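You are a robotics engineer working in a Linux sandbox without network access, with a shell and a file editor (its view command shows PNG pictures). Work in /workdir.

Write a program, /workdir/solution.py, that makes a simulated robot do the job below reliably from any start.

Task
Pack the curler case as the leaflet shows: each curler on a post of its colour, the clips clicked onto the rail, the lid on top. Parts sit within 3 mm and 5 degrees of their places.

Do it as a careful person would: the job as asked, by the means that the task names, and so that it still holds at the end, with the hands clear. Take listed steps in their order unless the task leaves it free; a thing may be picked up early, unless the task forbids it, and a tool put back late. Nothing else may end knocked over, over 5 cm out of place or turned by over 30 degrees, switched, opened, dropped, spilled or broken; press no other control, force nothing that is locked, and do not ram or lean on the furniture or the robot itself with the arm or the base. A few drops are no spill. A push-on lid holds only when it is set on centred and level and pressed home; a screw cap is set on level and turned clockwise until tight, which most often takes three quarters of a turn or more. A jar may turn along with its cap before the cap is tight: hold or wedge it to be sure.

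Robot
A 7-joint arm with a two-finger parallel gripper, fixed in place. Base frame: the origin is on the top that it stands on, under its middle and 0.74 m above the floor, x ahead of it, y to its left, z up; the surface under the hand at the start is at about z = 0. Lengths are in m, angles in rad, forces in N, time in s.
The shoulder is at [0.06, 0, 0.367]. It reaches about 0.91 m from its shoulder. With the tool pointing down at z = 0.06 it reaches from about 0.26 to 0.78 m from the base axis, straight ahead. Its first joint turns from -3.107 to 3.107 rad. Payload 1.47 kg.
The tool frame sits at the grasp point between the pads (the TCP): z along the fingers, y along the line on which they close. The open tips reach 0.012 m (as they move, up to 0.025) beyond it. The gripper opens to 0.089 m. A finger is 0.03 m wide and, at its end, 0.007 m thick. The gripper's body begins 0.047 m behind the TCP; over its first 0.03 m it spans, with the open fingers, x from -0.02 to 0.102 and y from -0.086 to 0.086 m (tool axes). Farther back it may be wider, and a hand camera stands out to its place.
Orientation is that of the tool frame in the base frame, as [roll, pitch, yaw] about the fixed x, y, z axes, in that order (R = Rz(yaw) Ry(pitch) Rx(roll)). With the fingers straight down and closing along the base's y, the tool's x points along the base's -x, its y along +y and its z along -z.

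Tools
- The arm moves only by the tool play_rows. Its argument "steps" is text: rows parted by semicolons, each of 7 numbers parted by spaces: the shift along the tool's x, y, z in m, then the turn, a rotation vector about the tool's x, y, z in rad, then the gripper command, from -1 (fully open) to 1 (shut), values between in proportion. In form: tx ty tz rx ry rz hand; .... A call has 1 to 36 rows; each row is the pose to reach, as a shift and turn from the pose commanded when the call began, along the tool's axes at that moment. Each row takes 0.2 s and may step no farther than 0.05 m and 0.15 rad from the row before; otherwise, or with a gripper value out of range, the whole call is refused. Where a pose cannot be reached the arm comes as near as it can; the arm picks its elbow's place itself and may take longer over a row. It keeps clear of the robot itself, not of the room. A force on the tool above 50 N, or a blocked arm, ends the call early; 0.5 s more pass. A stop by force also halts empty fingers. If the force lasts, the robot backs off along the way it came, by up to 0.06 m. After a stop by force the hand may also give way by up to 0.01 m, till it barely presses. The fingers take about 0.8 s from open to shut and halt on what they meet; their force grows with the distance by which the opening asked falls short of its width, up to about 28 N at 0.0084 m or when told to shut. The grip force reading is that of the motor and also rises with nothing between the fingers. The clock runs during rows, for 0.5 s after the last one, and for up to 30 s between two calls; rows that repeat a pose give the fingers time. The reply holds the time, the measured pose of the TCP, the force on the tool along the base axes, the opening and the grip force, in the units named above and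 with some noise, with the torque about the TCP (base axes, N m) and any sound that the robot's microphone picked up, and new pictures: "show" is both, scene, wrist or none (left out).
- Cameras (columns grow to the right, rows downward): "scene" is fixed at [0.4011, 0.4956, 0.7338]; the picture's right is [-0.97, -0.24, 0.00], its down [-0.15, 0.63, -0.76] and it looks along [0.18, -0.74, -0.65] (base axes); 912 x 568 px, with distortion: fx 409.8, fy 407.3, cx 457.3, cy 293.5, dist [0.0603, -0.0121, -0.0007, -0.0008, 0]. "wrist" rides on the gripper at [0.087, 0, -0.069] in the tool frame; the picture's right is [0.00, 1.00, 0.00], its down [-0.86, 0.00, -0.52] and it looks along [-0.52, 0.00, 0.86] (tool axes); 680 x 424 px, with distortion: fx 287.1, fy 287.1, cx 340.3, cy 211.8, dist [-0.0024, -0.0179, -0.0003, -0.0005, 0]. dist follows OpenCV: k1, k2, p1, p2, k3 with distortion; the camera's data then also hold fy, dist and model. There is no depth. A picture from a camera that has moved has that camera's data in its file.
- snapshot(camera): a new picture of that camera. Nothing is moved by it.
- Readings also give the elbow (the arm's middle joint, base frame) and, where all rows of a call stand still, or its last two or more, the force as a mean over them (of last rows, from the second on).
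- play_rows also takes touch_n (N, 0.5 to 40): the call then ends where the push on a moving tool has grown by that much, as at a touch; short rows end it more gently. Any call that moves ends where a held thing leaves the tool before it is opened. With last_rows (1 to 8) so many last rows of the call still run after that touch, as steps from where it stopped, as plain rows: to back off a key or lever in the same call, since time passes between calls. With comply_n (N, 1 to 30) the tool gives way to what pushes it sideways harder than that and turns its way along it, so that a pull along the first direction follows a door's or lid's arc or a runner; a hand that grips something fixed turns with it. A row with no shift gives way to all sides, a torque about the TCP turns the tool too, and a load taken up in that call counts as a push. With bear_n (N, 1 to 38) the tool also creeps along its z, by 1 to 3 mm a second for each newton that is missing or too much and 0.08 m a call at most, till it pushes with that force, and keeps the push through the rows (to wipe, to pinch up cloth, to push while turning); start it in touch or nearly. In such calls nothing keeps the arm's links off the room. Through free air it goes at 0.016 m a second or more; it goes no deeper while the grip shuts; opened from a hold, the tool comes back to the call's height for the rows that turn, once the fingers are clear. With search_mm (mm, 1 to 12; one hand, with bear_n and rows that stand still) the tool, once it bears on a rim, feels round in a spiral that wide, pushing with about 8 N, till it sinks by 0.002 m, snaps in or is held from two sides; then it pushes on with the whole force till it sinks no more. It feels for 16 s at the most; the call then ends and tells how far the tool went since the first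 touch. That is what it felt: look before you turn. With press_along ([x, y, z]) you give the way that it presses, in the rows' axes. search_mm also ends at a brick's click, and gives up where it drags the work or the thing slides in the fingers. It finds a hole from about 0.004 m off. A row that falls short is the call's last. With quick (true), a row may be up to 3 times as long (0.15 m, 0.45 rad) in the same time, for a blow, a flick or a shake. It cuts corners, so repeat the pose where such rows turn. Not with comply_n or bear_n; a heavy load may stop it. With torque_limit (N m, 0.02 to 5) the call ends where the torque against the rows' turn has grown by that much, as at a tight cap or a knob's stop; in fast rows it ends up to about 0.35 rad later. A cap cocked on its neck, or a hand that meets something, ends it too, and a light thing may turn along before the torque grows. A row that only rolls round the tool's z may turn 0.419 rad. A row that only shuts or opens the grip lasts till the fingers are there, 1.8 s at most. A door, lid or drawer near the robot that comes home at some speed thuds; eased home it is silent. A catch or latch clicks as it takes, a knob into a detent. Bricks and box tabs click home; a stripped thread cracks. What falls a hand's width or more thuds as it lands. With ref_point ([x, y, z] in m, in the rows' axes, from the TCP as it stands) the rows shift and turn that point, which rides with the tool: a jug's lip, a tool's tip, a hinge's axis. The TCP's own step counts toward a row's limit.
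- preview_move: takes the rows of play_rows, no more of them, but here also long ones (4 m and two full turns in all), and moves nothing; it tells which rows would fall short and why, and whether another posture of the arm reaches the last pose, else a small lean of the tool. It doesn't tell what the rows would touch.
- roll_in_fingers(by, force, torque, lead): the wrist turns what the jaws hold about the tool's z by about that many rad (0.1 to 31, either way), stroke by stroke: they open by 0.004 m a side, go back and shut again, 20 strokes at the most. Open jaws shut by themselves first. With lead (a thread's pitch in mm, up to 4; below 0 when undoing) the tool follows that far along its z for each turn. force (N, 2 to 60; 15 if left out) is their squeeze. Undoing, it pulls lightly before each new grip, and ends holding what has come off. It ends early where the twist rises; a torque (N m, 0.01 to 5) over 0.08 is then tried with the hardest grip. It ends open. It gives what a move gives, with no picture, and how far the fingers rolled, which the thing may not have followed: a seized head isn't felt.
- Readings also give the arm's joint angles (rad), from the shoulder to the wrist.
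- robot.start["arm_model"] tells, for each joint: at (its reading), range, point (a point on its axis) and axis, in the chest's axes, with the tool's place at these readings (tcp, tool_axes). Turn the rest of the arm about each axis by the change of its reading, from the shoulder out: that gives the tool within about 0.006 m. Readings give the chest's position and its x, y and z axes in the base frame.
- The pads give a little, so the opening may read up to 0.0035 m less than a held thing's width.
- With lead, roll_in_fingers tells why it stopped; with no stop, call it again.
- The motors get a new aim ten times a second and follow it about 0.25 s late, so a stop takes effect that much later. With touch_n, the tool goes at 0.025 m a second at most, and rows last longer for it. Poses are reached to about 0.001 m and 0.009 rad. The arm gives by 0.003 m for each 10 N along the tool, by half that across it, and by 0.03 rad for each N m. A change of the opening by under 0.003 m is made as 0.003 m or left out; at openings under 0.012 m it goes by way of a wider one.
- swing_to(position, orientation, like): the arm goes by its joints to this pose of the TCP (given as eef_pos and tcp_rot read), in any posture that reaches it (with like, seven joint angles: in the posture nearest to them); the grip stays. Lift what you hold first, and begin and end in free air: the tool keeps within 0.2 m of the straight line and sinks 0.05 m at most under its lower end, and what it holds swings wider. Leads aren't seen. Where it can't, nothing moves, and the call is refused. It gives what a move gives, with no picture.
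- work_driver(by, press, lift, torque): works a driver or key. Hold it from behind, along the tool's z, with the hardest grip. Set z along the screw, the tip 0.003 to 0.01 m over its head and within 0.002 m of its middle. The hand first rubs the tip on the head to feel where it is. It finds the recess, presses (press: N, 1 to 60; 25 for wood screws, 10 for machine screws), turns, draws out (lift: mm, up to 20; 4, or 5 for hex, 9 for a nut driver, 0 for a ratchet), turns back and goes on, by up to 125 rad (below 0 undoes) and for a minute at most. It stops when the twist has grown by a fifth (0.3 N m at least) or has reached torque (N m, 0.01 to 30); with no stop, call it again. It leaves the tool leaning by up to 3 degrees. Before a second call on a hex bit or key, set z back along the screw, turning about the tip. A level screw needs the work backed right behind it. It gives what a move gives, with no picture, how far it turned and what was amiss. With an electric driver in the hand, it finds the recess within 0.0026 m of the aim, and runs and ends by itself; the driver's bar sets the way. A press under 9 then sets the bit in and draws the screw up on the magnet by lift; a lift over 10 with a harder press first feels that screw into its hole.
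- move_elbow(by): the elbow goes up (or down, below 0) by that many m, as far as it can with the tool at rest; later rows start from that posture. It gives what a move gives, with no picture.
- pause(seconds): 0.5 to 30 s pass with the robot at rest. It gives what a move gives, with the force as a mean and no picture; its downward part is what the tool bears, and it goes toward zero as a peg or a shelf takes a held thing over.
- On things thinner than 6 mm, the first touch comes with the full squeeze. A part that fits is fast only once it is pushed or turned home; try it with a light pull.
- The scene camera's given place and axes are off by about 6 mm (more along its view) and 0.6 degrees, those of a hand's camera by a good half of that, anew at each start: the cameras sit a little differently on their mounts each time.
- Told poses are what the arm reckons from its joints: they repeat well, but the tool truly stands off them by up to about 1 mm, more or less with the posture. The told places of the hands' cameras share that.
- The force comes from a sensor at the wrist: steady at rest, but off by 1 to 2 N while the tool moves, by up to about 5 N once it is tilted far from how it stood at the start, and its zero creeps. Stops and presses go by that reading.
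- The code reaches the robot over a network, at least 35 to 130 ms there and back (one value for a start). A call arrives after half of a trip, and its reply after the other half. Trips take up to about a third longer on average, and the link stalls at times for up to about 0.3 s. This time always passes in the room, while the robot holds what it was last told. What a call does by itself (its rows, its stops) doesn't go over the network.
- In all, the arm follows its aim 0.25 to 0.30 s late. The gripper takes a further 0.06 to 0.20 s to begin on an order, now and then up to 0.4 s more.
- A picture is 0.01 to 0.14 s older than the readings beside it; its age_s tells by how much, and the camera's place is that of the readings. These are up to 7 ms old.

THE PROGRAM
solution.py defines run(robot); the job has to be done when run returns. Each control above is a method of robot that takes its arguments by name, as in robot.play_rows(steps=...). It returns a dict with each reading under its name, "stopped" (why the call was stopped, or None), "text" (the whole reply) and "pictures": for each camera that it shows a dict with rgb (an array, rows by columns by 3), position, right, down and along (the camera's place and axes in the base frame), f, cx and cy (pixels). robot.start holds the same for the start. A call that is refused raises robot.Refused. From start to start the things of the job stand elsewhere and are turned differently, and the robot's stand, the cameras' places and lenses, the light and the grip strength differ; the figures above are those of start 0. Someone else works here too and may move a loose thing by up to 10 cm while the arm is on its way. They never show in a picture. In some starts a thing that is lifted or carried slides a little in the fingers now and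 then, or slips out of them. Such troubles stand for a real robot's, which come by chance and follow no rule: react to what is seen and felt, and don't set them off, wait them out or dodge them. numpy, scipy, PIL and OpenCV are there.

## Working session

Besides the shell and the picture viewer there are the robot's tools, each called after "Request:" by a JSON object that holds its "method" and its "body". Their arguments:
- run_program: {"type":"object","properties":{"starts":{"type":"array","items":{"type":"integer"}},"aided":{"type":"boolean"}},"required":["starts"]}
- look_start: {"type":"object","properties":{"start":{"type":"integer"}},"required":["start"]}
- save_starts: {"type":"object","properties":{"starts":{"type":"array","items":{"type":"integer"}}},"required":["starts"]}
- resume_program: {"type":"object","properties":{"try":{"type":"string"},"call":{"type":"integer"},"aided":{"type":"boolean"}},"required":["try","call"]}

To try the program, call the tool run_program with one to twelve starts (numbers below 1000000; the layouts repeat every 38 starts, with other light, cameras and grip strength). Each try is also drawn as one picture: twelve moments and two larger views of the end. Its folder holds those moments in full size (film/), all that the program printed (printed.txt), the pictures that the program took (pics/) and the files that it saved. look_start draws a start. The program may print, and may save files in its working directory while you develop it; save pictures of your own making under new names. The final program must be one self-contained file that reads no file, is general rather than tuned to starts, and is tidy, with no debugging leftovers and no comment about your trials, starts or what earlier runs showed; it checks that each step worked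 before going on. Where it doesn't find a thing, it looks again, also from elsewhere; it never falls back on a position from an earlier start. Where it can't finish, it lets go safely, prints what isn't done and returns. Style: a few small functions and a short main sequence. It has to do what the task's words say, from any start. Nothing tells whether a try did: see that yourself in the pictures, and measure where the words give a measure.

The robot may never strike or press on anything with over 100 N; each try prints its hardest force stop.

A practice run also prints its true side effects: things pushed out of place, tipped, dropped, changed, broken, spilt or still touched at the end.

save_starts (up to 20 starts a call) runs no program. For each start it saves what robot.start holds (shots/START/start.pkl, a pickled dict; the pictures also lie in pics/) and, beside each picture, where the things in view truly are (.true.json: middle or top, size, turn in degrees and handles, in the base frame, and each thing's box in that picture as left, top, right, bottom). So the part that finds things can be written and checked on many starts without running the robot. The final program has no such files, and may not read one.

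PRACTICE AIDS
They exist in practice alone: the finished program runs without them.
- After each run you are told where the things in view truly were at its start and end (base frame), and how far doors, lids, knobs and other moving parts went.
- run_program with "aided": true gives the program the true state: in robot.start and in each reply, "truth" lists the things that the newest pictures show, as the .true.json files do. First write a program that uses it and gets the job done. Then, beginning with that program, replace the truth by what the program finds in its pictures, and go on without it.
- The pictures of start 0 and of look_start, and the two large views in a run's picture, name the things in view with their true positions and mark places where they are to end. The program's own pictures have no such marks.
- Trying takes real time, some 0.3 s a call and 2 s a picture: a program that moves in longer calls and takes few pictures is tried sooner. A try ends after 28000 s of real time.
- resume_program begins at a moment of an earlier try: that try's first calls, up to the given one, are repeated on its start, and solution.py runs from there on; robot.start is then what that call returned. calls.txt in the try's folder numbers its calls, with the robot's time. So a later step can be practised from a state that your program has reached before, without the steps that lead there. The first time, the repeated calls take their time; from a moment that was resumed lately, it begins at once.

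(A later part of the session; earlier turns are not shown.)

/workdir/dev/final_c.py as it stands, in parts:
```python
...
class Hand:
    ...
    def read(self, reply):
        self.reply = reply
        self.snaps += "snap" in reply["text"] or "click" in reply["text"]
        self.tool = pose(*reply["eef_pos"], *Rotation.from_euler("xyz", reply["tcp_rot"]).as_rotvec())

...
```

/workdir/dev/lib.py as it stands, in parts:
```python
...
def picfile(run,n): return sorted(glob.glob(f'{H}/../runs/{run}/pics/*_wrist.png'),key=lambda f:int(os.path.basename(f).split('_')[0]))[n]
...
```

```bash
cd /workdir; cat dev/src/1_parts.py
```

```text
"""Pack the curler case: curlers onto the posts of their colour, clips onto the rail, lid on top.

Poses are 4x4 matrices in the base frame; a part's frame has its origin in the middle of its foot.
"""
from collections import defaultdict
from contextlib import suppress
from dataclasses import dataclass, replace
from itertools import chain, combinations, product

import cv2
import numpy as np
from numpy import cos, pi, radians, sin
from numpy.linalg import inv, norm
from scipy.ndimage import binary_fill_holes
from scipy.optimize import least_squares
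from scipy.spatial import ConvexHull
from scipy.spatial.transform import Rotation


class Trouble(Exception):
    """A step did not work."""


# ---------------------------------------------------------------- geometry

def pose(x=0.0, y=0.0, z=0.0, rx=0.0, ry=0.0, rz=0.0):
    """The pose with this shift and this rotation vector."""
    T = np.eye(4)
    T[:3, :3] = cv2.Rodrigues(np.array([rx, ry, rz], float))[0]
    T[:3, 3] = x, y, z
    return T


def numbers(T):
    """Shift and rotation vector of a pose."""
    return np.r_[T[:3, 3], Rotation.from_matrix(T[:3, :3]).as_rotvec()]


def apply(T, points):
    return np.asarray(points) @ T[:3, :3].T + T[:3, 3]


def box(xs, ys, zs):
    return np.array(list(product(xs, ys, zs)), float)


def disc(radius, z, n=20):
    a = np.arange(n) * 2 * pi / n
    return np.c_[radius * cos(a), radius * sin(a), np.full(n, z)]


def prism(outline, half_length):
    """An x-z outline drawn out along y."""
    return np.array([(x, y, z) for x, z in outline for y in (-half_length, half_length)])


def wrap(angle):
    return (angle + pi) % (2 * pi) - pi


def tip_depth(opening):
    """How far the finger tips reach beyond the TCP; they swing on links."""
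    return np.sqrt(0.0547 ** 2 - (opening / 2 - 0.0094) ** 2) - 0.030


DOWN = pose(rx=pi)
SHOULDER = np.array([0.06, 0, 0.367])
WIDE_OPEN, JAW_ROOM = 0.089, 0.008
JOINT_LIMITS = np.array([(-3, 3), (-1.9, 1.95), (-1, 1), (0.55, 3.1), (-1.7, 1.7), (0.1, 3), (-2.9, 2.9)])


# ---------------------------------------------------------------- the parts' shapes and colours

@dataclass
class Grip:
    tool: np.ndarray        # the tool's pose in the part's frame
    width: float
    cost: float
    packs: bool = True      # leaves the part's foot free, so that it can be packed
    main: bool = True       # the best of those from its direction
    rough: bool = False     # does not match the part's faces, so the part may turn as the jaws close


@dataclass(eq=False)
class Kind:
    name: str
    colour: str
    pieces: list            # convex pieces in that colour
    body: np.ndarray        # corners of the whole part
    rests: list             # ways in which it can rest, upright first
    symmetry: int           # it looks the same after this fraction of a turn about its z
    grips: list
    entry: float            # how far above its place it may first touch the case
    slack: float = 0.003    # how far above its place it still counts as in it
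    presses: tuple = ()     # forces with which it is pressed home, in turn
    faces: tuple = ()       # outlines of flat faces that are not in its colour, anticlockwise from outside

    @property
    def like_turns(self):
        return np.array([pose(rz=2 * pi * i / self.symmetry) for i in range(self.symmetry)])


@dataclass(eq=False)
class Thing:
    kind: Kind
    pose: np.ndarray

    @property
    def middle(self):
        return self.coloured.mean(0)

    @property
    def body(self):
        return apply(self.pose, self.kind.body)

    @property
    def coloured(self):
        return apply(self.pose, np.concatenate(self.kind.pieces))

    @property
    def solids(self):
        return [self.body] if self.kind is LID else [apply(self.pose, piece) for piece in self.kind.pieces]

    def moved(self, change, frame=np.eye(4)):
        return Thing(self.kind, frame @ change @ inv(frame) @ self.pose)

    @property
    def upright(self):
        return self.pose[2, 2] > 0.97

    def resembles(self, other):
        """Whether the other is of the same kind, and lies nearly in the same place and way."""
        if other.kind is not self.kind or norm(other.middle - self.middle) > 0.005:
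            return False
        return min(norm(numbers(inv(other.pose) @ self.pose @ turn)[3:]) for turn in self.kind.like_turns) < 0.3


def packing_grip(height, turn, pitch, width, cost):
    """A grip from above whose finger tips end at this height on the part's axis."""
    return Grip(pose(z=height, rz=turn) @ DOWN @ pose(ry=pitch) @ pose(z=-tip_depth(width)), width, cost)


def righting_grips(body, heights, closing, width):
    """Grips all round one line of closing, deep and shallow, that do not reach past the part; best height first."""
    grips, sides = [], np.r_[np.eye(3), -np.eye(3)]
    offsets = sorted(box(np.linspace(-0.009, 0.009, 7), [0], np.linspace(-0.003, 0.009, 7)),
                     key=lambda offset: 0.3 * abs(offset[0]) - offset[2])
    edges = np.array(offsets)[:, None] + box((-0.015, 0.015), [0], [0])
    for height, pitch in product(heights, np.arange(24) * pi / 12):
        frame = pose(z=height) @ closing @ pose(ry=pitch)
        ahead = sides[sides @ frame[:3, 2] > 0.2].T
        fit = edges[((apply(frame, edges) @ ahead).max(1) < (body @ ahead).max(0) - 0.0025).all(1)].mean(1)
        for aside, _, beyond in {*map(tuple, fit[:1]), *map(tuple, fit[fit[:, 2] < 0.0035][:1])}:
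            cost = 2 - 100 * beyond + 30 * abs(aside) + 60 * abs(height - heights[0])
            grips.append(Grip(frame @ pose(aside, 0, beyond - tip_depth(width)), width, cost,
                              packs=False, main=height == heights[0] and beyond == fit[0, 2]))
    return grips


def rough_grips(thing, yaw):
    """Pinches from straight above, for a thing as it lies."""
    grips, solid = [], np.linspace(thing.body[:, None], thing.body, 5).reshape(-1, 3)
    for turn, aside, depth in product(yaw + np.arange(24) * pi / 12, (0, -0.005, 0.005, -0.01, 0.01), (0.009, 0.003)):
        frame = pose(*thing.middle, rz=turn) @ DOWN @ pose(aside, 0, depth)
        along, across, _ = apply(inv(frame), solid).T
        across = across[abs(along) < 0.018]
        width = 0.002 * np.ceil(np.ptp(across) / 0.002)
        tool = inv(thing.pose) @ frame @ pose(0, across.min() + width / 2, -tip_depth(width))
        grips.append(Grip(tool, width, 3 + 100 * (width + abs(aside) - depth), packs=False, rough=True))
    return grips


def half_righted(thing):
    """A leaning lid as it will stand once jaws that lean less have closed on its handle."""
    lean, handle = np.clip(np.arcsin(thing.pose[2, 1]), -0.35, 0.35), thing.kind.pieces[0].mean(0)
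    return thing.moved(pose(z=0.012 * abs(lean), rx=-lean), thing.pose @ pose(*handle))


def curler(colour, radius):
    body, width = np.r_[disc(radius, 0), disc(radius, 0.066)], 2 * radius + 0.001
    grips = [packing_grip(0.036, 0, radians(p), width, abs(p) / 15) for p in (0, -6, -12, -18, 10, 20, 30)]
    grips += righting_grips(body, [0.04, *np.arange(0.007, 0.06, 0.004)], pose(), width)
    grips += righting_grips(body, [0.033], pose(rx=pi / 2), 0.066)
    cap, hole = disc(radius - 0.0035, 0.066), disc(radius / 2, 0)[::-1]
    return Kind(colour + " curler", colour, [body], body, [pose(), pose(ry=pi / 2), DOWN], 24, grips,
                entry=0.048, faces=(cap, hole))


def clip():
    leg = [(0.0044, 0), (0.0112, 0), (0.012, 0.008), (0.0084, 0.021), (0.0028, 0.021), (0.0028, 0.003)]
    wing = [(0.004, 0.024), (0.007, 0.024), (0.0108, 0.037), (0.0079, 0.037)]
    pieces = [prism(outline, half) * (side, 1, 1) for outline, half in ((leg, 0.013), (wing, 0.009))
              for side in (1, -1)]
    pieces.append(box((-0.0084, 0.0084), (-0.013, 0.013), (0.021, 0.024)))
    pitches = radians([0, 8, -8, 16, -16, 22, -22, 28, -28])
    grips = [packing_grip(0.0265 + 0.0084 * abs(sin(p)), 0, p, 0.018, 2 * abs(p)) for p in pitches]
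    grips += [packing_grip(0.0265, pi / 2, p, 0.0215, 1.5 + 2 * abs(p)) for p in pitches]
    grips += [replace(packing_grip(0.0315, 0, p, 0.018, 4), packs=False) for p in pitches[:3]]
    body = np.concatenate(pieces)
    grips += righting_grips(body, (0.014, 0.009, 0.019), pose(), 0.026)
    grips += righting_grips(body, (0.011,), pose(rz=pi / 2), 0.024)
    grips += righting_grips(body, (0.0185,), pose(rx=pi / 2), 0.037)
    return Kind("clip", "pink", pieces, body, [pose(), pose(ry=radians(92)), pose(rx=pi / 2), DOWN], 2, grips,
                entry=0.024, presses=(15, 22, 28, 33, 38, 38))


def lid():
    handle = box((-0.030, 0.030), (-0.006, 0.006), (0.077, 0.095))
    body = np.r_[box((-0.101, 0.101), (-0.081, 0.081), (0, 0.077)), handle]
    pitches = radians([0, 8, -8, 16, -16, 24, -24])
    grips = [packing_grip(0.080 + 0.015 * abs(sin(p)), 0, p, 0.014, 3 * abs(p)) for p in pitches]
    return Kind("lid", "purple", [handle], body, [pose()], 2, grips, entry=0.013, slack=0.0018, presses=(20,))


HUES = {"purple": (241, 290, 0.29), "teal": (165, 201, 0.38), "orange": (14, 31, 0.48), "pink": (295, 358, 0.17)}
PURPLE, TEAL, ORANGE = curler("purple", 0.018), curler("teal", 0.015), curler("orange", 0.012)
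CLIP, LID = clip(), lid()
KINDS = PURPLE, TEAL, ORANGE, CLIP, LID
CAP_DOT = disc(0.005, 0.066)

# The case's frame: origin in the middle of its floor, x toward the rail, y toward the purple posts.
POSTS = [(kind, pose(x, y)) for kind, y in ((PURPLE, 0.048), (TEAL, -0.002), (ORANGE, -0.048))
         for x in (-0.068, -0.018, 0.032)]
BAYS = [(CLIP, pose(0.076, y, 0.0095)) for y in (0.051, 0.017, -0.017, -0.051)]
SLOTS = POSTS + BAYS + [(LID, pose())]      # in the leaflet's order
FLOOR_HEIGHT, BOARD_HEIGHT, POST_HEIGHT = 0.034, 0.012, 0.044
RING_RADII = {"purple": 0.012, "teal": 0.0106, "orange": 0.009}
BOARD_HALF, TRAY_HALF = np.array([0.35, 0.16]), np.array([0.106, 0.086])
CASE_BODIES = [
    box((-0.106, 0.106), (-0.086, 0.086), (-FLOOR_HEIGHT, 0)),                                      # base
    *(box((0.098, 0.106), (-0.086, 0.086), (0, 0.009)) * (side, 1, 1) for side in (1, -1)),         # rim
    *(box((-0.106, 0.106), (0.078, 0.086), (0, 0.009)) * (1, side, 1) for side in (1, -1)),
    box((-0.119, 0.119), (-0.03, 0.03), [-0.028]), box((-0.03, 0.03), (-0.099, 0.099), [-0.028]),   # stops
    box((0.069, 0.083), (-0.071, 0.071), (0, 0.030)),                                               # rail
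    *(apply(T, np.r_[disc(radius, 0, 12), disc(radius, POST_HEIGHT, 12)])                           # posts
      for kind, T in POSTS for radius in [RING_RADII[kind.colour] - 0.004])]
# The hand keeps off the table, the board, the side on which the leaflet stands, and the robot's own stand.
SURROUNDINGS = [box((-2, 2), (-2, 2), [-FLOOR_HEIGHT - BOARD_HEIGHT]),
                box((-0.35, 0.35), (-0.16, 0.16), [-FLOOR_HEIGHT]),
                np.r_[box((-0.3, 0.3), (0.18, 0.5), [-FLOOR_HEIGHT]), box((-0.3, 0.3), (0.32, 0.5), [0.19])]]
STAND = [box((-0.15, 0.165), (-0.17, 0.17), [0.105]), disc(0.08, 0.45) + (0.06, 0, 0)]


def near_board(case, points, margin):
    return (abs(apply(inv(case), points)[..., :2]) < BOARD_HALF + margin).all(-1)


def laid(kind, T, z):
    """A part at pose T, raised or lowered till it rests on this height."""
    return Thing(kind, pose(z=z - apply(T, kind.body)[:, 2].min()) @ T)
```

```bash
cd /workdir; cat dev/src/2_see.py
```

```text
# ---------------------------------------------------------------- seeing

COARSE_STEPS, FINE_STEPS = (0.006, 0.003), (0.002, 0.001, 0.0005, 0.00025)
FLAT, FREE = (0, 1, 5), range(6)
FOR, UNSURE, AGAINST = np.int8([4, -1, -4])     # a pixel's vote on a thing that would cover it
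TURNS = [pose(0, 0, 0, *turn) for turn in Rotation.random(60, random_state=0).as_rotvec()]
QUARTER_TURNS = [pose(0, 0, 0, *turn) for turn in Rotation.create_group("O").as_rotvec()]


class View:
    """A picture of the hand's camera, sorted into the parts' colours."""

    def __init__(self, picture, mount):
        self.K = np.array([[picture["f"], 0, picture["cx"]],
                           [0, picture.get("fy", picture["f"]), picture["cy"]], [0, 0, 1]])
        self.told = np.eye(4)
        self.told[:3] = np.c_[picture["right"], picture["down"], picture["along"], picture["position"]]
        self.remount(mount)
        rgb = cv2.undistort(np.ascontiguousarray(picture["rgb"]), self.K, np.array(picture.get("dist", [0.0] * 5)))
        rgb = cv2.GaussianBlur(rgb.astype(np.float32), (0, 0), 0.8)
        hue = cv2.cvtColor(rgb / 255, cv2.COLOR_RGB2HSV)[..., 0]
        value, self.paleness = rgb.max(2), np.uint8(rgb.min(2).round())
        saturation = (value - rgb.min(2)) / (value + 15)
        strength = {name: ((hue > low) & (hue < high) & (value > 30)) * saturation / least
                    for name, (low, high, least) in HUES.items()}
        self.masks = {name: strength[name] > 1 for name in HUES}
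        self.tints = {name: strength[name] > 0.65 for name in RING_RADII}
        self.masks["pink"] = binary_fill_holes(self.masks["pink"])      # takes in the clips' steel pins
        self.white = (saturation < 0.2) & (value > 185)
        coloured = cv2.dilate(np.uint8(np.any(list(self.masks.values()), axis=0)), np.ones((3, 3))) > 0
        self.hidden = coloured | self.white | (value < 48)              # where something else may be in front
        self.size = np.array(hue.shape[::-1])

    def remount(self, mount):
        self.camera = self.told @ mount
        self.matrix = self.K @ inv(self.camera)[:3]

    def project(self, points):
        p = np.asarray(points) @ self.matrix[:, :3].T + self.matrix[:, 3]
        return p[..., :2] / np.maximum(p[..., 2:], 0.01)

    def at_height(self, pixels, z):
        rays = np.insert(np.array(pixels, float), 2, 1, axis=-1) @ (self.camera[:3, :3] @ inv(self.K)).T
        return self.camera[:3, 3] + rays * (z - self.camera[2, 3]) / np.minimum(rays[..., 2:], -0.05)

    def outline(self, bodies, grow=0):
        """The pixels that these convex bodies cover."""
        canvas = np.zeros(self.size[::-1], np.uint8)
        for body in bodies:
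            cv2.fillConvexPoly(canvas, cv2.convexHull(self.project(body).round().astype(np.int32)), 1)
        return cv2.dilate(canvas, np.ones((2 * grow + 1,) * 2)) > 0


def blobs(mask, least):
    """Middles of the mask's patches."""
    _, _, stats, middles = cv2.connectedComponentsWithStats(mask.astype(np.uint8))
    return middles[1:][stats[1:, 4] >= least]


def spot_case(view):
    """The case's rough pose from the pattern of coloured rings round its posts, or None."""
    seen = {name: view.at_height(blobs(view.tints[name], 8), FLOOR_HEIGHT + BOARD_HEIGHT)
            for name in RING_RADII}
    best, most = None, 6
    for orange, purple in product(seen["orange"], seen["purple"]):
        across, middle = purple - orange, (purple + orange) / 2
        if abs(norm(across) - 0.096) < 0.014 and len(seen["teal"]):
            for _, post in POSTS[:3]:
                case = pose(*middle, rz=np.arctan2(-across[0], across[1])) @ pose(-post[0, 3])
                errors = np.array([norm(seen[kind.colour] - (case @ T)[:3, 3], axis=1).min() for kind, T in POSTS])
                votes = np.clip(1 - (errors / 0.02) ** 2, 0, 1).sum()
                if votes > most:
                    best, most = case, votes
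    return best


def find_ring(view, colour, T):
    """The pixel in the middle of the ring near pose T, from its edge on the bright floor; or None."""
    step, half, radius = 0.00025, 100, RING_RADII[colour]
    to_world = T @ np.array([[step, 0, -half * step], [0, step, -half * step], [0, 0, 0], [0, 0, 1]])
    paleness, tint = (cv2.warpPerspective(np.float32(layer), view.matrix @ to_world, (2 * half,) * 2,
                                          flags=cv2.INTER_LINEAR | cv2.WARP_INVERSE_MAP)
                      for layer in (view.paleness, view.tints[colour]))
    coloured = cv2.dilate(np.uint8(tint > 0.5), np.ones((11, 11)))
    slopes = np.gradient(cv2.GaussianBlur(paleness, (0, 0), 2))
    offsets = np.mgrid[-60:61, -60:61] + 1e-6
    distance = np.hypot(*offsets)
    circle = np.exp(-(distance - radius / step) ** 2)
    edge = sum(cv2.filter2D(slope * coloured, -1, offset / distance * circle / circle.sum())
               for slope, offset in zip(slopes, offsets))
    _, peak, _, centre = cv2.minMaxLoc(edge)
    return view.project((to_world @ np.r_[centre, 1])[:3]) if peak > 2 else None


def calibrate(views, case):
    """The camera's true mount and the case's pose, such that the rings agree in all views."""
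    def unpack(x):
        return pose(*x[:6]), case @ pose(*x[6:9], rz=x[9])

    def misfit(x):
        mount, moved = unpack(x)
        for view in views:
            view.remount(mount)
        errors = [view.project((moved @ T)[:3, 3]) - pixel for view, T, pixel in rings]
        return np.r_[np.ravel(errors), x[:3] / 0.004, x[3:6] / 0.004]

    x = np.zeros(10)
    for _ in range(2):
        rings = [(view, T, find_ring(view, kind.colour, unpack(x)[1] @ T)) for view in views for kind, T in POSTS]
        rings = [ring for ring in rings if ring[2] is not None]
        if len(rings) < 3 * len(views):
            raise Trouble("too few of the case's rings are seen")
        x = least_squares(misfit, x, loss="soft_l1", x_scale=0.001).x
    if np.median(abs(misfit(x))) > 1.5:
        raise Trouble("the views of the case disagree")
    return unpack(x)


class Match:
    """Tells how well a thing of one colour explains the views."""

    def __init__(self, colour, views, known=(), screens=()):
        """known: convex bodies of that colour which are accounted for; screens: bodies that may hide a thing."""
        self.votes, self.face_votes = {}, {}
        for view in views:
            mask = view.masks[colour]
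            self.votes[view] = np.where(view.hidden | view.outline(screens), UNSURE, AGAINST)
            self.votes[view][mask] = FOR * ~view.outline(known, 3)[mask]
            self.face_votes[view] = FOR // 2 * view.white + AGAINST * mask

    def tally(self, thing):
        """The votes of all pixels that it would cover."""
        corners, votes = thing.coloured, [np.int8([])]
        faces = [apply(thing.pose, face) for face in thing.kind.faces]
        normals = [np.cross(face[1] - face[0], face[2] - face[0]) for face in faces]
        for view in self.votes:
            uv = view.project(corners)
            low = np.clip(uv.min(0), 0, view.size).astype(int)
            high = np.clip(uv.max(0) + 2, 0, view.size).astype(int)
            if (high <= low).any():
                continue
            canvas = np.zeros((high - low)[::-1], np.uint8)
            for piece in np.split(np.int32((uv - low) * 16), np.cumsum([len(p) for p in thing.kind.pieces])[:-1]):
                cv2.fillConvexPoly(canvas, cv2.convexHull(piece), 1, shift=4)
            for face, normal in zip(faces, normals):
                if normal @ (view.camera[:3, 3] - face[0]) > 0:
                    cv2.fillConvexPoly(canvas, np.int32((view.project(face) - low) * 16), 2, shift=4)
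            window = slice(low[1], high[1]), slice(low[0], high[0])
            votes += [self.votes[view][window][canvas == 1], self.face_votes[view][window][canvas == 2]]
        return np.concatenate(votes)

    def score(self, thing):
        return self.tally(thing).sum()

    def fits(self, thing):
        votes = self.tally(thing)
        return (votes > 0).sum() > max(0.15 * len(votes), 3.5 * (votes == AGAINST).sum(), 150)

    def refine(self, thing, freedoms, steps, frame=None):
        """Climb to the best pose nearby. Freedoms: 0 to 2 shift, 3 to 5 turn; in a frame, or about its middle."""
        best, lever = self.score(thing), 0.35 * norm(np.ptp(thing.coloured, axis=0))
        for step in steps:
            for _ in range(8):
                before = best
                for i, sign in product(freedoms, (1, -1)):
                    change = pose(*np.eye(6)[i] * sign * (step if i < 3 else step / lever))
                    trial = thing.moved(change, pose(*thing.middle) if frame is None else frame)
                    score = self.score(trial)
                    if score > best:
                        thing, best = trial, score
                if best == before:
                    break
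        return thing

    def best_of(self, things, count, freedoms, steps):
        likeliest = sorted(things, key=self.score)[-count:]
        return max((self.refine(thing, freedoms, steps) for thing in likeliest), key=self.score)

    def resting(self, kind, rest, view, pixel, z):
        """The likeliest pose, at this pixel, of a part that rests at this height in this way."""
        things = [laid(kind, pose(rz=i * pi / 6) @ rest, z) for i in range(12)]
        things = [thing.moved(pose(*view.at_height(pixel, thing.middle[2]) - thing.middle)) for thing in things]
        thing = self.best_of(things, 3, FLAT, COARSE_STEPS)
        twins = [thing.moved(pose(rz=i * pi / 2), pose(*thing.middle)) for i in range(4)]
        return self.best_of(twins, 4, FLAT, (0.003, 0.0015, 0.0007))

    def propped(self, kind, view, pixel, z):
        """The likeliest pose, at this pixel, of a part that may lie anyhow; the lid keeps its handle up."""
        turns = [pose(rz=i * pi / 6) for i in range(6)] if kind is LID else TURNS
        things = [thing.moved(pose(*view.at_height(pixel, z + height) - thing.middle))
                  for thing in (Thing(kind, turn) for turn in turns[:12]) for height in np.arange(0, 0.17, 0.008)]
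        thing = self.best_of(things, 3, FREE, COARSE_STEPS)
        for turns in () if kind is LID else (TURNS, QUARTER_TURNS, QUARTER_TURNS):
            axes = pose(*thing.middle - thing.pose[:3, 3]) @ thing.pose
            things = [self.refine(thing.moved(turn, axes), (0, 1, 2), (0.005,)) for turn in turns]
            thing = self.best_of([thing, *things], 10, FREE, (0.004, 0.002))
            for turn in TURNS[:4]:
                thing = self.refine(thing, FREE, (0.0015,), pose(*thing.middle) @ turn @ pose(0.02))
        return self.refine(thing, FREE, FINE_STEPS)

    def explain(self, kinds, view, pixel, levels):
        """The likeliest thing at this pixel: one resting on one of these levels, unless another is clearly better."""
        things = [self.resting(kind, rest, view, pixel, z) for kind in kinds for rest in kind.rests for z in levels]
        thing = max(things, key=lambda thing: self.score(thing) * (1.03 if thing.upright else 1))
        bar = self.score(thing) * (1.3 if thing.kind is LID else 1.12)
        if self.fits(thing) and self.score(self.refine(thing, FREE, (0.003, 0.0015))) < bar:
            return thing
        propped = max((self.propped(kind, view, pixel, min(levels)) for kind in kinds), key=self.score)
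        return propped if self.score(propped) > bar else thing

    def thickest_patch(self, case, margin):
        """Half the width, the view and the pixel of the thickest patch near the board that is not accounted for."""
        patches = [(0, None, None)]
        for view, votes in self.votes.items():
            pixels = np.argwhere(votes > 0)[:, ::-1]
            points = view.at_height(pixels, case[2, 3] - FLOOR_HEIGHT / 2)
            depth = apply(inv(view.camera), points)[:, 2]
            size = cv2.distanceTransform(np.uint8(votes > 0), cv2.DIST_L2, 3)[votes > 0]
            size *= near_board(case, points, margin) & (size * depth / view.K[0, 0] > 0.004)
            if size.any():
                patches.append((size.max(), view, pixels[size.argmax()]))
        return max(patches, key=lambda patch: patch[0])

    def account_for(self, view, covered):
        self.votes[view][covered & (self.votes[view] > 0)] = 0


class Scene:
    """What is known of the table: the case, the parts packed in it and the loose ones."""

    def __init__(self, case):
        self.case, self.packed, self.loose, self.just_surveyed = case, [], [], False
        self.failed = []        # tool poses of moves that went wrong
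        self.board_z, self.yaw = case[2, 3] - FLOOR_HEIGHT, np.arctan2(case[1, 0], case[0, 0])

    def open_slots(self):
        slots = [(kind, self.case @ T) for kind, T in SLOTS]
        return [(kind, T) for kind, T in slots
                if not any(t.kind is kind and norm(t.pose[:3, 3] - T[:3, 3]) < 0.01 for t in self.packed)]

    def fills_slot(self, thing, within):
        return any(kind is thing.kind and abs(thing.pose - T)[:3, 3].max() < within for kind, T in self.open_slots())

    def forget(self, thing):
        (self.loose if thing in self.loose else self.packed).remove(thing)

    def in_tray(self, thing):
        """Whether some of the thing is over the case's floor."""
        points = np.linspace(thing.middle, thing.body, 4).reshape(-1, 3)
        return (abs(apply(inv(self.case), points)[:, :2]) < TRAY_HALF).all(1).any()

    def ground(self, point):
        """The height of the case's floor, the board or the table at this point."""
        offset = abs(apply(inv(self.case), point)[:2])
        return self.case[2, 3] - FLOOR_HEIGHT * any(offset > TRAY_HALF) - BOARD_HEIGHT * any(offset > BOARD_HALF)

    def missing(self, kind):
        return sum(k is kind for k, _ in SLOTS) - sum(thing.kind is kind for thing in self.packed + self.loose)

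    def match(self, colour, views, but=None, screens=None):
        others = [thing for thing in self.packed + self.loose if thing is not but]
        known = [thing.coloured for thing in others if thing.kind.colour == colour]
        known += [apply(self.case @ T, disc(RING_RADII[colour], 0)) for kind, T in POSTS if kind.colour == colour]
        if colour == "pink":        # the red dots on the curlers' caps pass for pink
            known += [apply(thing.pose, CAP_DOT) for thing in others if thing.kind.faces]
        if screens is None:
            screens = [apply(self.case, body) for body in CASE_BODIES] + [thing.body for thing in others]
        return Match(colour, views, known, screens)

    def scan(self, views):
        """Add the parts that these views show to the loose ones: first those on the board, then those beside it."""
        for colour in HUES:
            match = self.match(colour, views)
            for margin in [0.005] * 8 + [0.06] * 3 + [0.2] * 3:
                kinds = [kind for kind in KINDS if kind.colour == colour and self.missing(kind) > 0]
                size, view, pixel = match.thickest_patch(self.case, margin) if kinds else (0, None, None)
                if not size:
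                    continue
                levels = {self.ground(view.at_height(pixel, self.board_z + height)) for height in (0.01, 0.04, 0.08)}
                thing = match.explain(kinds, view, pixel, levels)
                height = thing.body[:, 2].min() - self.ground(thing.middle)
                if match.fits(thing) and (near_board(self.case, thing.middle, 0) or abs(height) < 0.015):
                    self.loose.append(thing)
                    for each in views:
                        match.account_for(each, each.outline([thing.coloured], 3))
                match.account_for(view, np.hypot(*(np.indices(view.size[::-1]).T - pixel[::-1]).T) < 2 * size)

    def review(self, views):
        """Strike off the packed things that these views do not bear out, unless the lid lies over them."""
        if not any(thing.kind is LID and self.in_tray(thing) for thing in self.loose):
            self.packed = [t for t in self.packed if self.match(t.kind.colour, views, but=t).fits(t)]

    def recheck(self, thing, view):
        """The loose thing as this view shows it; it and its neighbours must be where they were."""
        match = self.match(thing.kind.colour, [view], but=thing)
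        round_from_above = thing.upright and thing.kind.faces
        seen = match.refine(thing, (0, 1) if round_from_above else FLAT, FINE_STEPS)
        shift, turn = norm(seen.middle - thing.middle), norm(numbers(seen.pose @ inv(thing.pose))[3:])
        if not match.fits(seen) or shift > 0.006 or turn > 0.2:
            raise Trouble(f"the {thing.kind.name} is no longer where it was")
        for colour in HUES if not self.just_surveyed else ():
            size, _, pixel = self.match(colour, [view]).thickest_patch(self.case, 0)
            if size and norm(view.at_height(pixel, thing.middle[2]) - thing.middle) < 0.13:
                raise Trouble(f"something {colour} has turned up near the {thing.kind.name}")
        return seen

    def shows(self, thing, views):
        """Whether the views show a packed thing in its place."""
        match = self.match(thing.kind.colour, views, but=thing)
        seen = match.refine(thing, (0, 1, 2) if len(views) > 1 else (0, 1), FINE_STEPS)
        return match.fits(seen) and (abs(seen.middle - thing.middle) < (0.003, 0.003, thing.kind.slack)).all()

    def follow_case(self, things, views):
        """The case creeps in its stops: shift it, with its contents, to where the views show these packed things."""
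        shifts = [self.match(t.kind.colour, views, but=t).refine(t, (0, 1, 2), FINE_STEPS).middle - t.middle
                  for t in things]
        shift = pose(*np.median(shifts, axis=0)[:2])
        self.case, self.packed = shift @ self.case, [thing.moved(shift) for thing in self.packed]
```

```bash
cd /workdir; grep snapshot runs/025_start83/calls.txt | awk '{print NR": call "$1" "$2}' | sed -n 56,85p | tr '\n' ';'; cd dev; python - <<'E'
import cv2, numpy as np
ns=[63,65,70,73,78,80]
ims=[cv2.imread(f'../runs/025_start83/pics/{n:03d}_wrist.png') for n in ns]
for im,n in zip(ims,ns): cv2.putText(im,str(n),(5,25),0,.9,(0,255,255),2)
cv2.imwrite('/tmp/s83.png',np.vstack([np.hstack(ims[:2]),np.hstack(ims[2:4]),np.hstack(ims[4:])]))
E
```

```text
56: call 177 366.3;57: call 179 369.2;58: call 182 377.7;59: call 186 384.7;60: call 188 387.6;61: call 192 400.4;62: call 194 404.7;63: call 198 411.9;64: call 201 419.1;65: call 203 421.9;66: call 214 444.3;67: call 216 447.2;68: call 218 450.1;69: call 221 458.5;70: call 225 465.4;71: call 227 468.3;72: call 230 479.8;73: call 234 485.9;74: call 236 488.8;75: call 240 495.6;76: call 245 506.2;77: call 249 512.4;78: call 251 515.2;79: call 253 517.8;80: call 256 534.9;81: call 258 537.7;82: call 264 550.1;83: call 271 564.6;84: call 276 572.8;85: call 278 575.6;
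```

View /tmp/s83.png

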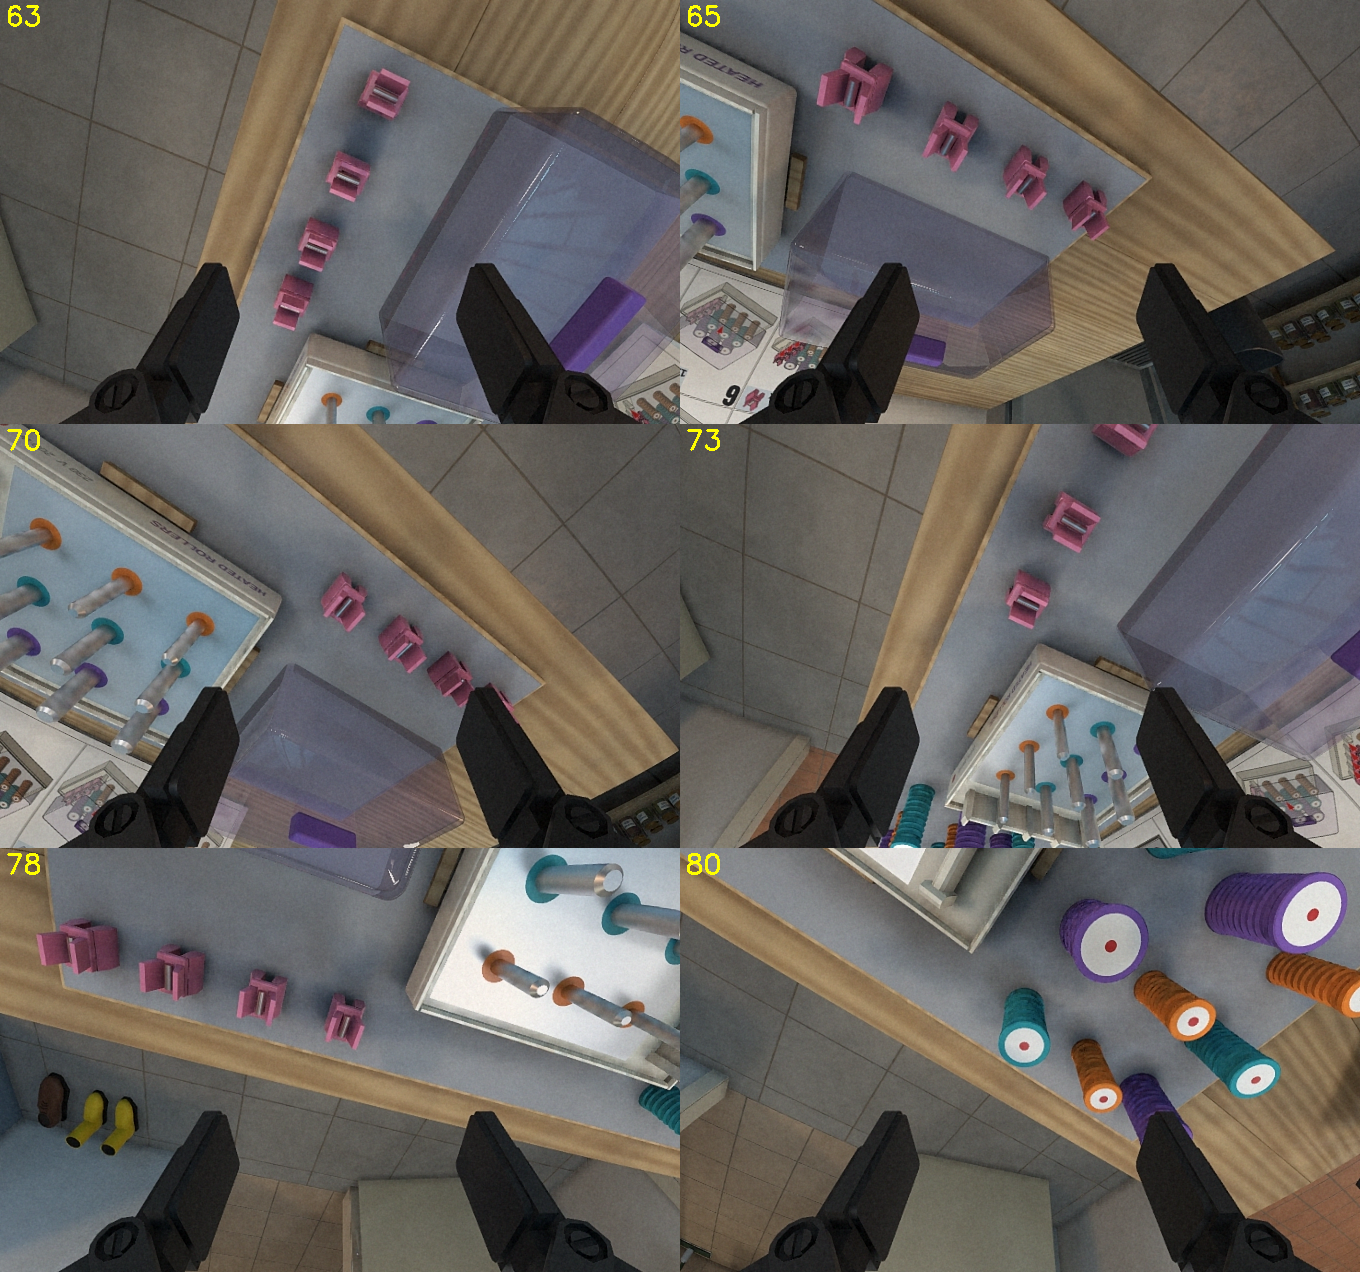

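```bash
cd /workdir; cat runs/025_start83/pics/080_wrist.json | head -30; ls runs/025_start83/pics/*.png | wc -l; grep -c snapshot runs/025_start83/calls.txt; ls runs/025_start83/pics/*_wrist.png | sed -n 62,74p; grep -n "def pic" -A12 dev/lib.py
```

```text
{"position": [0.4225, -0.0669, 0.235], "right": [-0.991, 0.134, -0.0054], "down": [0.1121, 0.8501, 0.5145], "along": [0.0735, 0.5092, -0.8575], "f": 287.1, "cx": 340.3, "cy": 211.8, "fy": 287.1, "dist": [-0.0024, -0.0179, -0.0003, -0.0005, 0], "model": "radial", "age_s": 0.045}211
209
runs/025_start83/pics/231_wrist.png
runs/025_start83/pics/234_wrist.png
runs/025_start83/pics/238_wrist.png
runs/025_start83/pics/241_wrist.png
runs/025_start83/pics/243_wrist.png
runs/025_start83/pics/255_wrist.png
runs/025_start83/pics/257_wrist.png
runs/025_start83/pics/260_wrist.png
runs/025_start83/pics/264_wrist.png
runs/025_start83/pics/268_wrist.png
runs/025_start83/pics/270_wrist.png
runs/025_start83/pics/274_wrist.png
runs/025_start83/pics/278_wrist.png
21:def picfile(run,n): return sorted(glob.glob(f'{H}/../runs/{run}/pics/*_wrist.png'),key=lambda f:int(os.path.basename(f).split('_')[0]))[n]
22:def pic(run,n):
23-    f=picfile(run,n); d=json.load(open(f[:-4]+'.json')); d['rgb']=cv2.imread(f)[...,::-1]; return d
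24-
25-BYNAME={k.name:k for k in KINDS}
26-def states(run): return pickle.load(open(f'{H}/../runs/{run}/states.pkl','rb'))
27-def scene_of(st):
28-    sc=Scene(st['case']); sc.packed=[Thing(BYNAME[n],T) for n,T in st['packed']]; sc.loose=[Thing(BYNAME[n],T) for n,T in st['loose']]; sc.failed=list(st['failed']); return sc
29-def err(t,truth):
30-    b=t.kind.body; c=apply(t.pose,(b.min(0)+b.max(0))/2); tr=[x for x in truth if kind(x['name']) is t.kind]
31-    if not tr: return '?'
32-    x=min(tr,key=lambda x:norm(c-x['centre']))
33-    return 'ERR %s true tilt %s yaw %s'%(((c-x['centre'])*1000).round(1),x['tilt'],x['yaw'])
34-class FakeHand:
```

```bash
cd /workdir/dev; python - <<'E'
exec(open('lib.py').read())
ns=[64,65,66,67,68,69,70,71]
ims=[cv2.imread(picfile('025_start83',n)) for n in ns]
for im,n in zip(ims,ns): cv2.putText(im,str(n),(5,25),0,.9,(0,255,255),2)
cv2.imwrite('/tmp/s83.png',cv2.resize(np.vstack([np.hstack(ims[i:i+2]) for i in range(0,8,2)]),None,fx=.85,fy=.85))
E
```

```text
(no output)
```

View /tmp/s83.png

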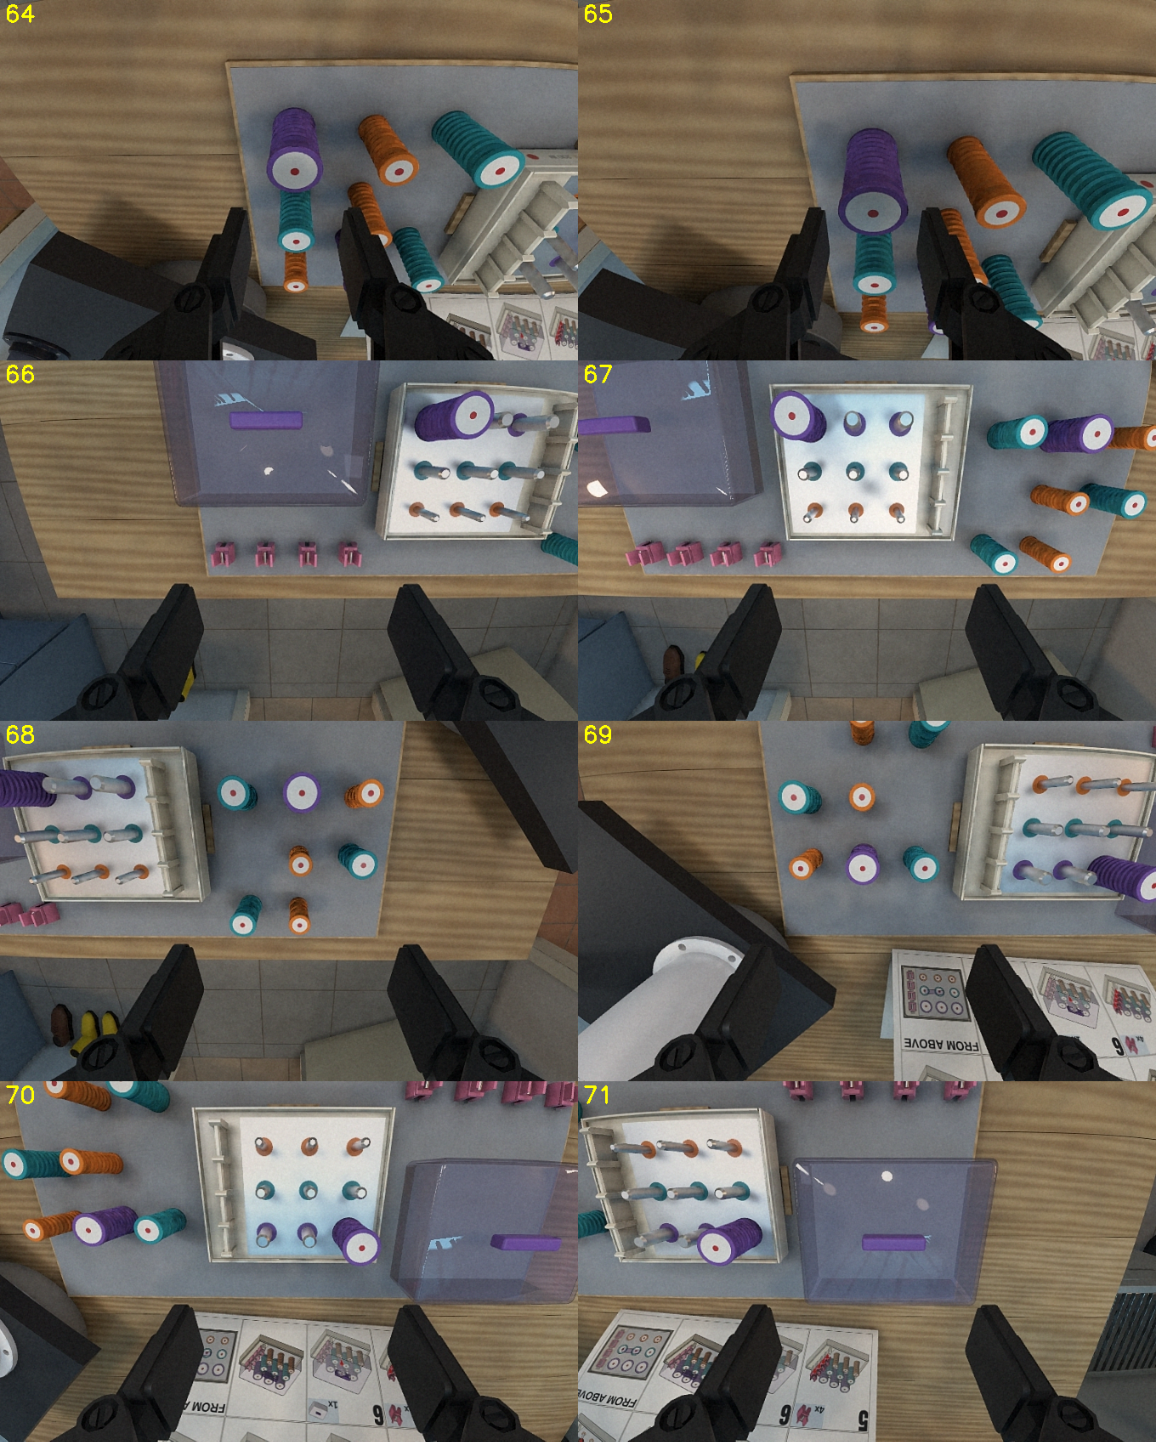

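```bash
cd /workdir; cmp solution.py runs/025_start90/solution.py && echo "identical to the file that was tried"; grep -nE "open\(|pickle|truth|imwrite|imread|np\.(load|save)|time\.sleep|start [0-9]|runs/|TODO|debug" solution.py; python -c "exec(open('solution.py').read()); print(run)"; for s in $(seq 81 90); do echo "$s: $(grep -c 'Looking again' runs/025_start$s/printed.txt) re-looks | $(tail -1 runs/025_start$s/printed.txt | cut -c1-50)"; done; cat runs/025_start82/printed.txt runs/025_start87/printed.txt
```

```text
identical to the file that was tried
<function run at 0x7f311a901b20>
81: 0 re-looks | The case is packed.
82: 2 re-looks | The case is packed.
83: 12 re-looks | Not packed: purple curler, teal curler, teal curle
84: 0 re-looks | The case is packed.
85: 0 re-looks | The case is packed.
86: 0 re-looks | The case is packed.
87: 1 re-looks | The case is packed.
88: 0 re-looks | The case is packed.
89: 0 re-looks | The case is packed.
90: 0 re-looks | The case is packed.
Looking again: stopped in row 6: the held thing left the tool; the commanded pose is now the measured one
Looking again: the purple curler is no longer where it was
The case is packed.
Looking again: the clip is askew in the jaws
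The case is packed.
```

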